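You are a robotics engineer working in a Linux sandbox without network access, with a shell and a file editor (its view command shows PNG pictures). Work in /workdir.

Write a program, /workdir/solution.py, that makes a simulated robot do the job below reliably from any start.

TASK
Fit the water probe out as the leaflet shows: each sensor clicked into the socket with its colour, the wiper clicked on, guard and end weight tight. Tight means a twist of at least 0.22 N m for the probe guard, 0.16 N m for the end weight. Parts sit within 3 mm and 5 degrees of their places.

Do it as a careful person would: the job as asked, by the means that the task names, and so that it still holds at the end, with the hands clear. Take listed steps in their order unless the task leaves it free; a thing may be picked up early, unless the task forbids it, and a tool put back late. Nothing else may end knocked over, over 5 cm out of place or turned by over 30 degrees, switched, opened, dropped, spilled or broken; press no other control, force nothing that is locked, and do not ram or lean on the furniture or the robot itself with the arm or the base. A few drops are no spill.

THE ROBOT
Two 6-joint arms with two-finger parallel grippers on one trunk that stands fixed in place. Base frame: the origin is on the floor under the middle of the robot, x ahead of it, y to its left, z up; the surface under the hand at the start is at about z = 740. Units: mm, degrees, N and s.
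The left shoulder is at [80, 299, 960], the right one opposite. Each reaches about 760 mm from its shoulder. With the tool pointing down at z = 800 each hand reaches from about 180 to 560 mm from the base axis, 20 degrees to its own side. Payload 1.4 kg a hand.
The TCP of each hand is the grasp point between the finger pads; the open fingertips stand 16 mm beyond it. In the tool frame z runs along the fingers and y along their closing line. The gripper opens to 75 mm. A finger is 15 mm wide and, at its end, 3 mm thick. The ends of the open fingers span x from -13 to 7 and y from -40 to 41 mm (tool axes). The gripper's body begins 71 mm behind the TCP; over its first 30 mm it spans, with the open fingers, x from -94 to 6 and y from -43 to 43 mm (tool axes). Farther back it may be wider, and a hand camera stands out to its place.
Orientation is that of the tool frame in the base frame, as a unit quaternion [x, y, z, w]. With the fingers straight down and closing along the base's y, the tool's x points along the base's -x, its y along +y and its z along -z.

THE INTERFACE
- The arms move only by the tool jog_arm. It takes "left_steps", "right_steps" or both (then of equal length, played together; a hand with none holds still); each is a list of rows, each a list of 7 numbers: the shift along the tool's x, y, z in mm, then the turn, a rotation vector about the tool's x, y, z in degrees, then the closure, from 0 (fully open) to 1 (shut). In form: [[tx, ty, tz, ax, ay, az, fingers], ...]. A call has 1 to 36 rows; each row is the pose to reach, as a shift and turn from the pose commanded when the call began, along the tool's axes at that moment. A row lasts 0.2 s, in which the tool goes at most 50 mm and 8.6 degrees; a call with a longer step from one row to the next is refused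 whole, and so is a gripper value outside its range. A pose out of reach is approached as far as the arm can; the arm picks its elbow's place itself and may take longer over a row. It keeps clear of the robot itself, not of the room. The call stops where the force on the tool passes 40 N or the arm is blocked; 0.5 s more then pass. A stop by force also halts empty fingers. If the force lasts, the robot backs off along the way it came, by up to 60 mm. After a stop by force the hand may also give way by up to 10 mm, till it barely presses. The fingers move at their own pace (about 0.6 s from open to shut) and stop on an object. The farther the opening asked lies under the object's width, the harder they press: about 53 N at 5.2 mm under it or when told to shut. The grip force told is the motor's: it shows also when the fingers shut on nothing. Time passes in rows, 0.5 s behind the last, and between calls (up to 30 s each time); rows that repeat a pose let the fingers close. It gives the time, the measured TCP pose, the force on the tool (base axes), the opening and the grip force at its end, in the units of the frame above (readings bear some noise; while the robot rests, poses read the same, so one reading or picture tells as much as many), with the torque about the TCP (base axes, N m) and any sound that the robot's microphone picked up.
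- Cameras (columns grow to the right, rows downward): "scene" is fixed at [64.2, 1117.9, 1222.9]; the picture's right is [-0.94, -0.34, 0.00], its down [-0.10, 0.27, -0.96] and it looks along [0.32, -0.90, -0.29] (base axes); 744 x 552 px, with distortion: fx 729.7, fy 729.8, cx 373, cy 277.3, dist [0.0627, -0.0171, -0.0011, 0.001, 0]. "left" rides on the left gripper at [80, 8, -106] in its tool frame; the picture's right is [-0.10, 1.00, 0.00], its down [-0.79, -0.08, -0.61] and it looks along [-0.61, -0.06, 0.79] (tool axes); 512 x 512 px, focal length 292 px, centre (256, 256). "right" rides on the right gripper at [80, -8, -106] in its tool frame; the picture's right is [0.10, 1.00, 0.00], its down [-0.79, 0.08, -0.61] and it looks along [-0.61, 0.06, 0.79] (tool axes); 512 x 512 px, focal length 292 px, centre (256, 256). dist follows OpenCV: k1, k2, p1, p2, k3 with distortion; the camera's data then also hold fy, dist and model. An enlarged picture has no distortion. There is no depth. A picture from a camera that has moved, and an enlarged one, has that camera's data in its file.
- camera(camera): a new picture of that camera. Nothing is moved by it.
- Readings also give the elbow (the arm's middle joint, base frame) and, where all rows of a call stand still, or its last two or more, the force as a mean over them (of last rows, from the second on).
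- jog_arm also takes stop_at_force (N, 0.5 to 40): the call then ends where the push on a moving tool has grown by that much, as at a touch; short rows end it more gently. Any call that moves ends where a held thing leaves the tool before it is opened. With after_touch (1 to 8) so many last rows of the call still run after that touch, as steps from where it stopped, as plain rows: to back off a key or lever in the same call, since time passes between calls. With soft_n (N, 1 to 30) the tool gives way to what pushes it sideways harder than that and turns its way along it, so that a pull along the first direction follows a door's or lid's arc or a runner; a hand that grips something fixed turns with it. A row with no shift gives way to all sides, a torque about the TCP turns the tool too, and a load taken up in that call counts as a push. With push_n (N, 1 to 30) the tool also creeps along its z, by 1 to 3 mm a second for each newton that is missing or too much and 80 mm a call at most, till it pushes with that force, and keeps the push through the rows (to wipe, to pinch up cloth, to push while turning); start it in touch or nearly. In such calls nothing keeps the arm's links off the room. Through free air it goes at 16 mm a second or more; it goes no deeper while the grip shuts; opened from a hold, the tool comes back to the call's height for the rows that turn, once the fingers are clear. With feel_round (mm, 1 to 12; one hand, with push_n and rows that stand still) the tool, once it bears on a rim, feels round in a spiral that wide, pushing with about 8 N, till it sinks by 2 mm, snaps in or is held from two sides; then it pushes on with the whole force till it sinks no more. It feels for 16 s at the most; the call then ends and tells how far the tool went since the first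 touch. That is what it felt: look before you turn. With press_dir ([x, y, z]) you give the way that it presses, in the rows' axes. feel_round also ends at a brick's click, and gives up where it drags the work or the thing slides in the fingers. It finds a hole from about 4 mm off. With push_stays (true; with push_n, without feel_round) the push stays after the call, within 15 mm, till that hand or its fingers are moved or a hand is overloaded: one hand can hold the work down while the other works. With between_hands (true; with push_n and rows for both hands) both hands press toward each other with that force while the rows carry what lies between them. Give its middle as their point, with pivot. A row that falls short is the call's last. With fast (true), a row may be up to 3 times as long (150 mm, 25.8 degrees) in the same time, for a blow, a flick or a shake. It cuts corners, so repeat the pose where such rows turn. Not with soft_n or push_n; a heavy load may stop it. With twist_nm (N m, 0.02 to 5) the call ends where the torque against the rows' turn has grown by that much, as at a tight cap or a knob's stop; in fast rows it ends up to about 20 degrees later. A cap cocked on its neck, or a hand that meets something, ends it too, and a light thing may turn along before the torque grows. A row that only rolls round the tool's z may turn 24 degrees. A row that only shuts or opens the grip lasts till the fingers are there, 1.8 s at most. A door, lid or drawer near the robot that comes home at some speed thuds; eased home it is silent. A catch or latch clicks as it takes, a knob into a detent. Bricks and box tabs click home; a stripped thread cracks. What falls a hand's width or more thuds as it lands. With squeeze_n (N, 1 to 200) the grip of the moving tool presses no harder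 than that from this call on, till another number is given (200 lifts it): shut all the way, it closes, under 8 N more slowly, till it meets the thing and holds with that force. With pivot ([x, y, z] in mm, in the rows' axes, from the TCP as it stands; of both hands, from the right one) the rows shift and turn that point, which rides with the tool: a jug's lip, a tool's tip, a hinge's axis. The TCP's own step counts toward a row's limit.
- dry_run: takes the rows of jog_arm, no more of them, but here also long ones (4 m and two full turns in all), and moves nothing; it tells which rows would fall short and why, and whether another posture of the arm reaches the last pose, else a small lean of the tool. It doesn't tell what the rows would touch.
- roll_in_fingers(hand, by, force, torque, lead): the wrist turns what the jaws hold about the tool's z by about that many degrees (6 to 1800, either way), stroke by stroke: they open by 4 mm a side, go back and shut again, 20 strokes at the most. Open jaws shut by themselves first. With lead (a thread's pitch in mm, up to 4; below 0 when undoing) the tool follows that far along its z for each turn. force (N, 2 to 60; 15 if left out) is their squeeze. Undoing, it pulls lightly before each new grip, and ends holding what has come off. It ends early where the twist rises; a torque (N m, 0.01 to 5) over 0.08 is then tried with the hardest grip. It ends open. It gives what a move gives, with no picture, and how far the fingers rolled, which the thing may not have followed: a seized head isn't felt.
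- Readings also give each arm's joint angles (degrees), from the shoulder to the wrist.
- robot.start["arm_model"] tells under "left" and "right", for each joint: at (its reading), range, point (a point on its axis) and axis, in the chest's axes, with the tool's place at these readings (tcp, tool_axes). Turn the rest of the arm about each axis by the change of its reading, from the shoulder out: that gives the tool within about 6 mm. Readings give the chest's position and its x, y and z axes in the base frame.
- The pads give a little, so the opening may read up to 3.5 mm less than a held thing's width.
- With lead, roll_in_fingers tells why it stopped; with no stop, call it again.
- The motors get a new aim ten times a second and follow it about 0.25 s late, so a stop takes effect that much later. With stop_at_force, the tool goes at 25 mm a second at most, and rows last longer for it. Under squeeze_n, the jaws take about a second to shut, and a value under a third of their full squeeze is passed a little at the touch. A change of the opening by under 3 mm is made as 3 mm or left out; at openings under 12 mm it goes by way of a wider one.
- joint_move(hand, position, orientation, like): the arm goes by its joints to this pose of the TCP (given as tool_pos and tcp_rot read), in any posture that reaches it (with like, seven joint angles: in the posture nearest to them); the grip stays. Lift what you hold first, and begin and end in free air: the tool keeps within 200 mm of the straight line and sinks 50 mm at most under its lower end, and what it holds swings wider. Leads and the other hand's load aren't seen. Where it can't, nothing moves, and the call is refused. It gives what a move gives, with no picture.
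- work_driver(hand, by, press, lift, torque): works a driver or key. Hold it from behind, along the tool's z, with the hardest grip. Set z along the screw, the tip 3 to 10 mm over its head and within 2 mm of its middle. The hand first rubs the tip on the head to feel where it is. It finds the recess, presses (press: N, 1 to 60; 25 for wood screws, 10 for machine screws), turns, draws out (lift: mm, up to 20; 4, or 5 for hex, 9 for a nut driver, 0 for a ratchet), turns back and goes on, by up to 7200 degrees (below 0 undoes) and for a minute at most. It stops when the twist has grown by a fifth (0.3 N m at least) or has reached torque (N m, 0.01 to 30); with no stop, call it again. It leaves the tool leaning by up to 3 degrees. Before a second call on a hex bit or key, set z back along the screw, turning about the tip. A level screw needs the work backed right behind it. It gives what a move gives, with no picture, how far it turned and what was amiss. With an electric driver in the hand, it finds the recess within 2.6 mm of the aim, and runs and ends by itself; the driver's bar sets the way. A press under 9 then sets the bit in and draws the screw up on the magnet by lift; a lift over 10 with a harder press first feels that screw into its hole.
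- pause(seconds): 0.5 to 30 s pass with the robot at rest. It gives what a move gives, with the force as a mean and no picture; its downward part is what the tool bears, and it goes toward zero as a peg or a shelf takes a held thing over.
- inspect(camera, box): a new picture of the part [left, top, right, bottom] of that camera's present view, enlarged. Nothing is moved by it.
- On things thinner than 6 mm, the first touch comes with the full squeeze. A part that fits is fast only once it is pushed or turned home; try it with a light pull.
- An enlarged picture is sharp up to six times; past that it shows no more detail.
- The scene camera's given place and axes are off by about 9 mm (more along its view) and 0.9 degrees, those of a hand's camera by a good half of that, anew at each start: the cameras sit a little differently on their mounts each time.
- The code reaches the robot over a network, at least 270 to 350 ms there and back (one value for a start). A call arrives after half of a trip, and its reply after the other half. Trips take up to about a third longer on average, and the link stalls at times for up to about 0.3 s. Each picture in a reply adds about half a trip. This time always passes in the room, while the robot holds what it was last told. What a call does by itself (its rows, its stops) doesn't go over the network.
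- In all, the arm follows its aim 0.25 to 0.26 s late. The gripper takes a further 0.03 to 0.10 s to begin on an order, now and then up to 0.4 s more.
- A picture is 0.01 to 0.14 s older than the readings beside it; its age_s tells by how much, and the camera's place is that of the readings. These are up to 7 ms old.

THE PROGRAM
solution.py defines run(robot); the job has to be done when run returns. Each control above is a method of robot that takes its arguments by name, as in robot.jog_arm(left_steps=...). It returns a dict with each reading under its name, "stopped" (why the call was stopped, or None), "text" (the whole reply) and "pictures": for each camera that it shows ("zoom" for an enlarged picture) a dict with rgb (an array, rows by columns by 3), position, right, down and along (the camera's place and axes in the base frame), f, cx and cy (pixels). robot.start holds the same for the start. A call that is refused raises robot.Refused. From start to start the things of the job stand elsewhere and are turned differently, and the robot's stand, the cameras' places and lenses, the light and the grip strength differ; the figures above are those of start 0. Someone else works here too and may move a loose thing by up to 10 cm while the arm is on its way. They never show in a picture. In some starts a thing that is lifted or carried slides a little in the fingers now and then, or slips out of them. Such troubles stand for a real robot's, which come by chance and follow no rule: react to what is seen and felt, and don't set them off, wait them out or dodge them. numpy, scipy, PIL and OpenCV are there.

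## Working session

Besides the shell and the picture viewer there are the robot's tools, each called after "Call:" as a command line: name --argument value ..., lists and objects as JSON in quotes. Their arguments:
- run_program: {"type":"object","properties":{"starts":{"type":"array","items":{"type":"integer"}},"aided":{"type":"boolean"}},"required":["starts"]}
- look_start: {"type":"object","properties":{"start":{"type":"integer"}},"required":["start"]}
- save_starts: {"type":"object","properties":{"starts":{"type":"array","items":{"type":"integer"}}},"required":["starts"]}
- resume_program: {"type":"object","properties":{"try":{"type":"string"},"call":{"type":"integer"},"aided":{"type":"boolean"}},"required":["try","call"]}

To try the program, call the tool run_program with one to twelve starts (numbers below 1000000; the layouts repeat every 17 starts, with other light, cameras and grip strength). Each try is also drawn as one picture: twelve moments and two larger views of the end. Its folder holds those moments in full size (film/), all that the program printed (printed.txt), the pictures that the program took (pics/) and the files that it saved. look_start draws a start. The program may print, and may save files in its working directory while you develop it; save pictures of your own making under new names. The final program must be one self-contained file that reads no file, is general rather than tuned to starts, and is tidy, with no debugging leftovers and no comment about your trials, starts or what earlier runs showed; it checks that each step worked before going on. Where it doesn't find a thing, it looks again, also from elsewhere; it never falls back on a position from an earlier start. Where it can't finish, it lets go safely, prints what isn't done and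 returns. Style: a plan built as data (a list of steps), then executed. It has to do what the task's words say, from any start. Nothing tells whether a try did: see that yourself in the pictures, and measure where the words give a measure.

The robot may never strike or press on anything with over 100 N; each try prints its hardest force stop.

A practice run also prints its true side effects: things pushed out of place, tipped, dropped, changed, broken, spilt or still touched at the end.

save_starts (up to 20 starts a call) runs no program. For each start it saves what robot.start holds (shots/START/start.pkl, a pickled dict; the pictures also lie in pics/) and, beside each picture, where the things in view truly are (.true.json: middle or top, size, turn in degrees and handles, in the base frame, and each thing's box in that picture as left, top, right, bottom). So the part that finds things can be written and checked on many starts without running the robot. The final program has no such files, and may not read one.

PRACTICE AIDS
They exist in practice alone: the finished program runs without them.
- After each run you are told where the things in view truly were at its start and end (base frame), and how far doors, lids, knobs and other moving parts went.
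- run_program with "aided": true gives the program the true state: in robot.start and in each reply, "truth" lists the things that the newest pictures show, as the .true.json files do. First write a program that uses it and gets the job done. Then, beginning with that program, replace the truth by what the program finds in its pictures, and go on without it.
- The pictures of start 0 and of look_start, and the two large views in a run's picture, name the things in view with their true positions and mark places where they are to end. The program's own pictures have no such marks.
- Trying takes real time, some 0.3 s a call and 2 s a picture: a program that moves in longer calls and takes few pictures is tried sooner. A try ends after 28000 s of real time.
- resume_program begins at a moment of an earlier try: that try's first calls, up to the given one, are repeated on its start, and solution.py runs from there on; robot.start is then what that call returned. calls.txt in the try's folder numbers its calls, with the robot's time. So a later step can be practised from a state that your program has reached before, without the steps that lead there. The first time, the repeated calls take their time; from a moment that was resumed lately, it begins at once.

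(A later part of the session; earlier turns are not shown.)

View /workdir/tmp/blue_retry.png

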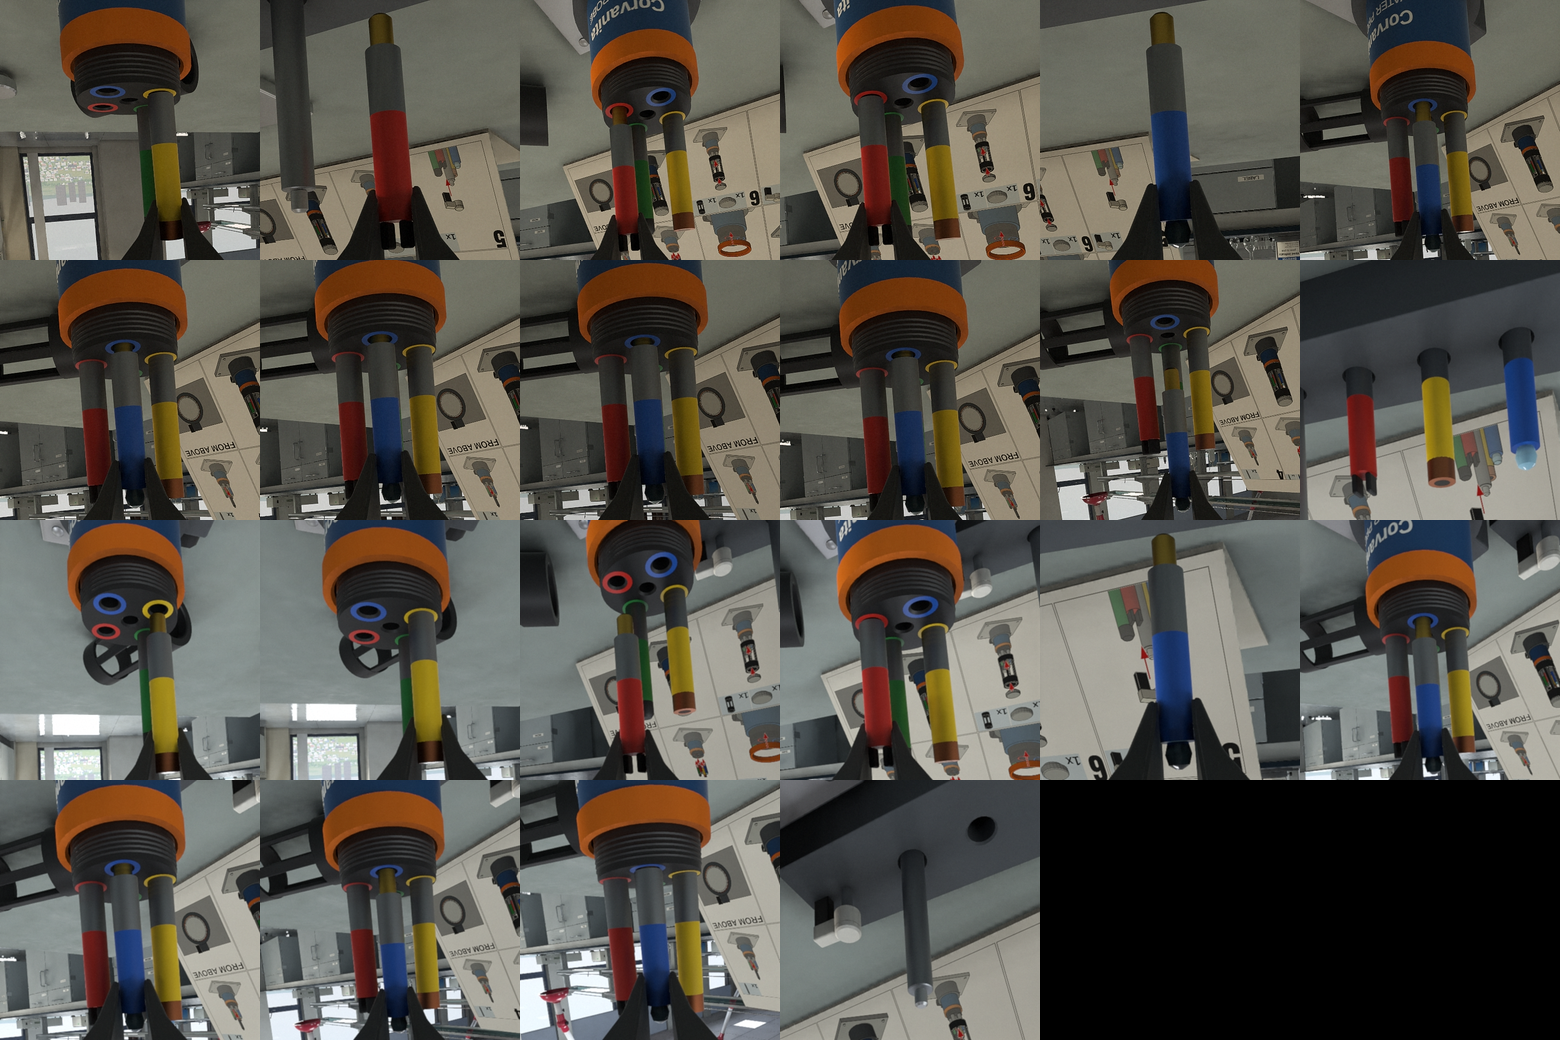

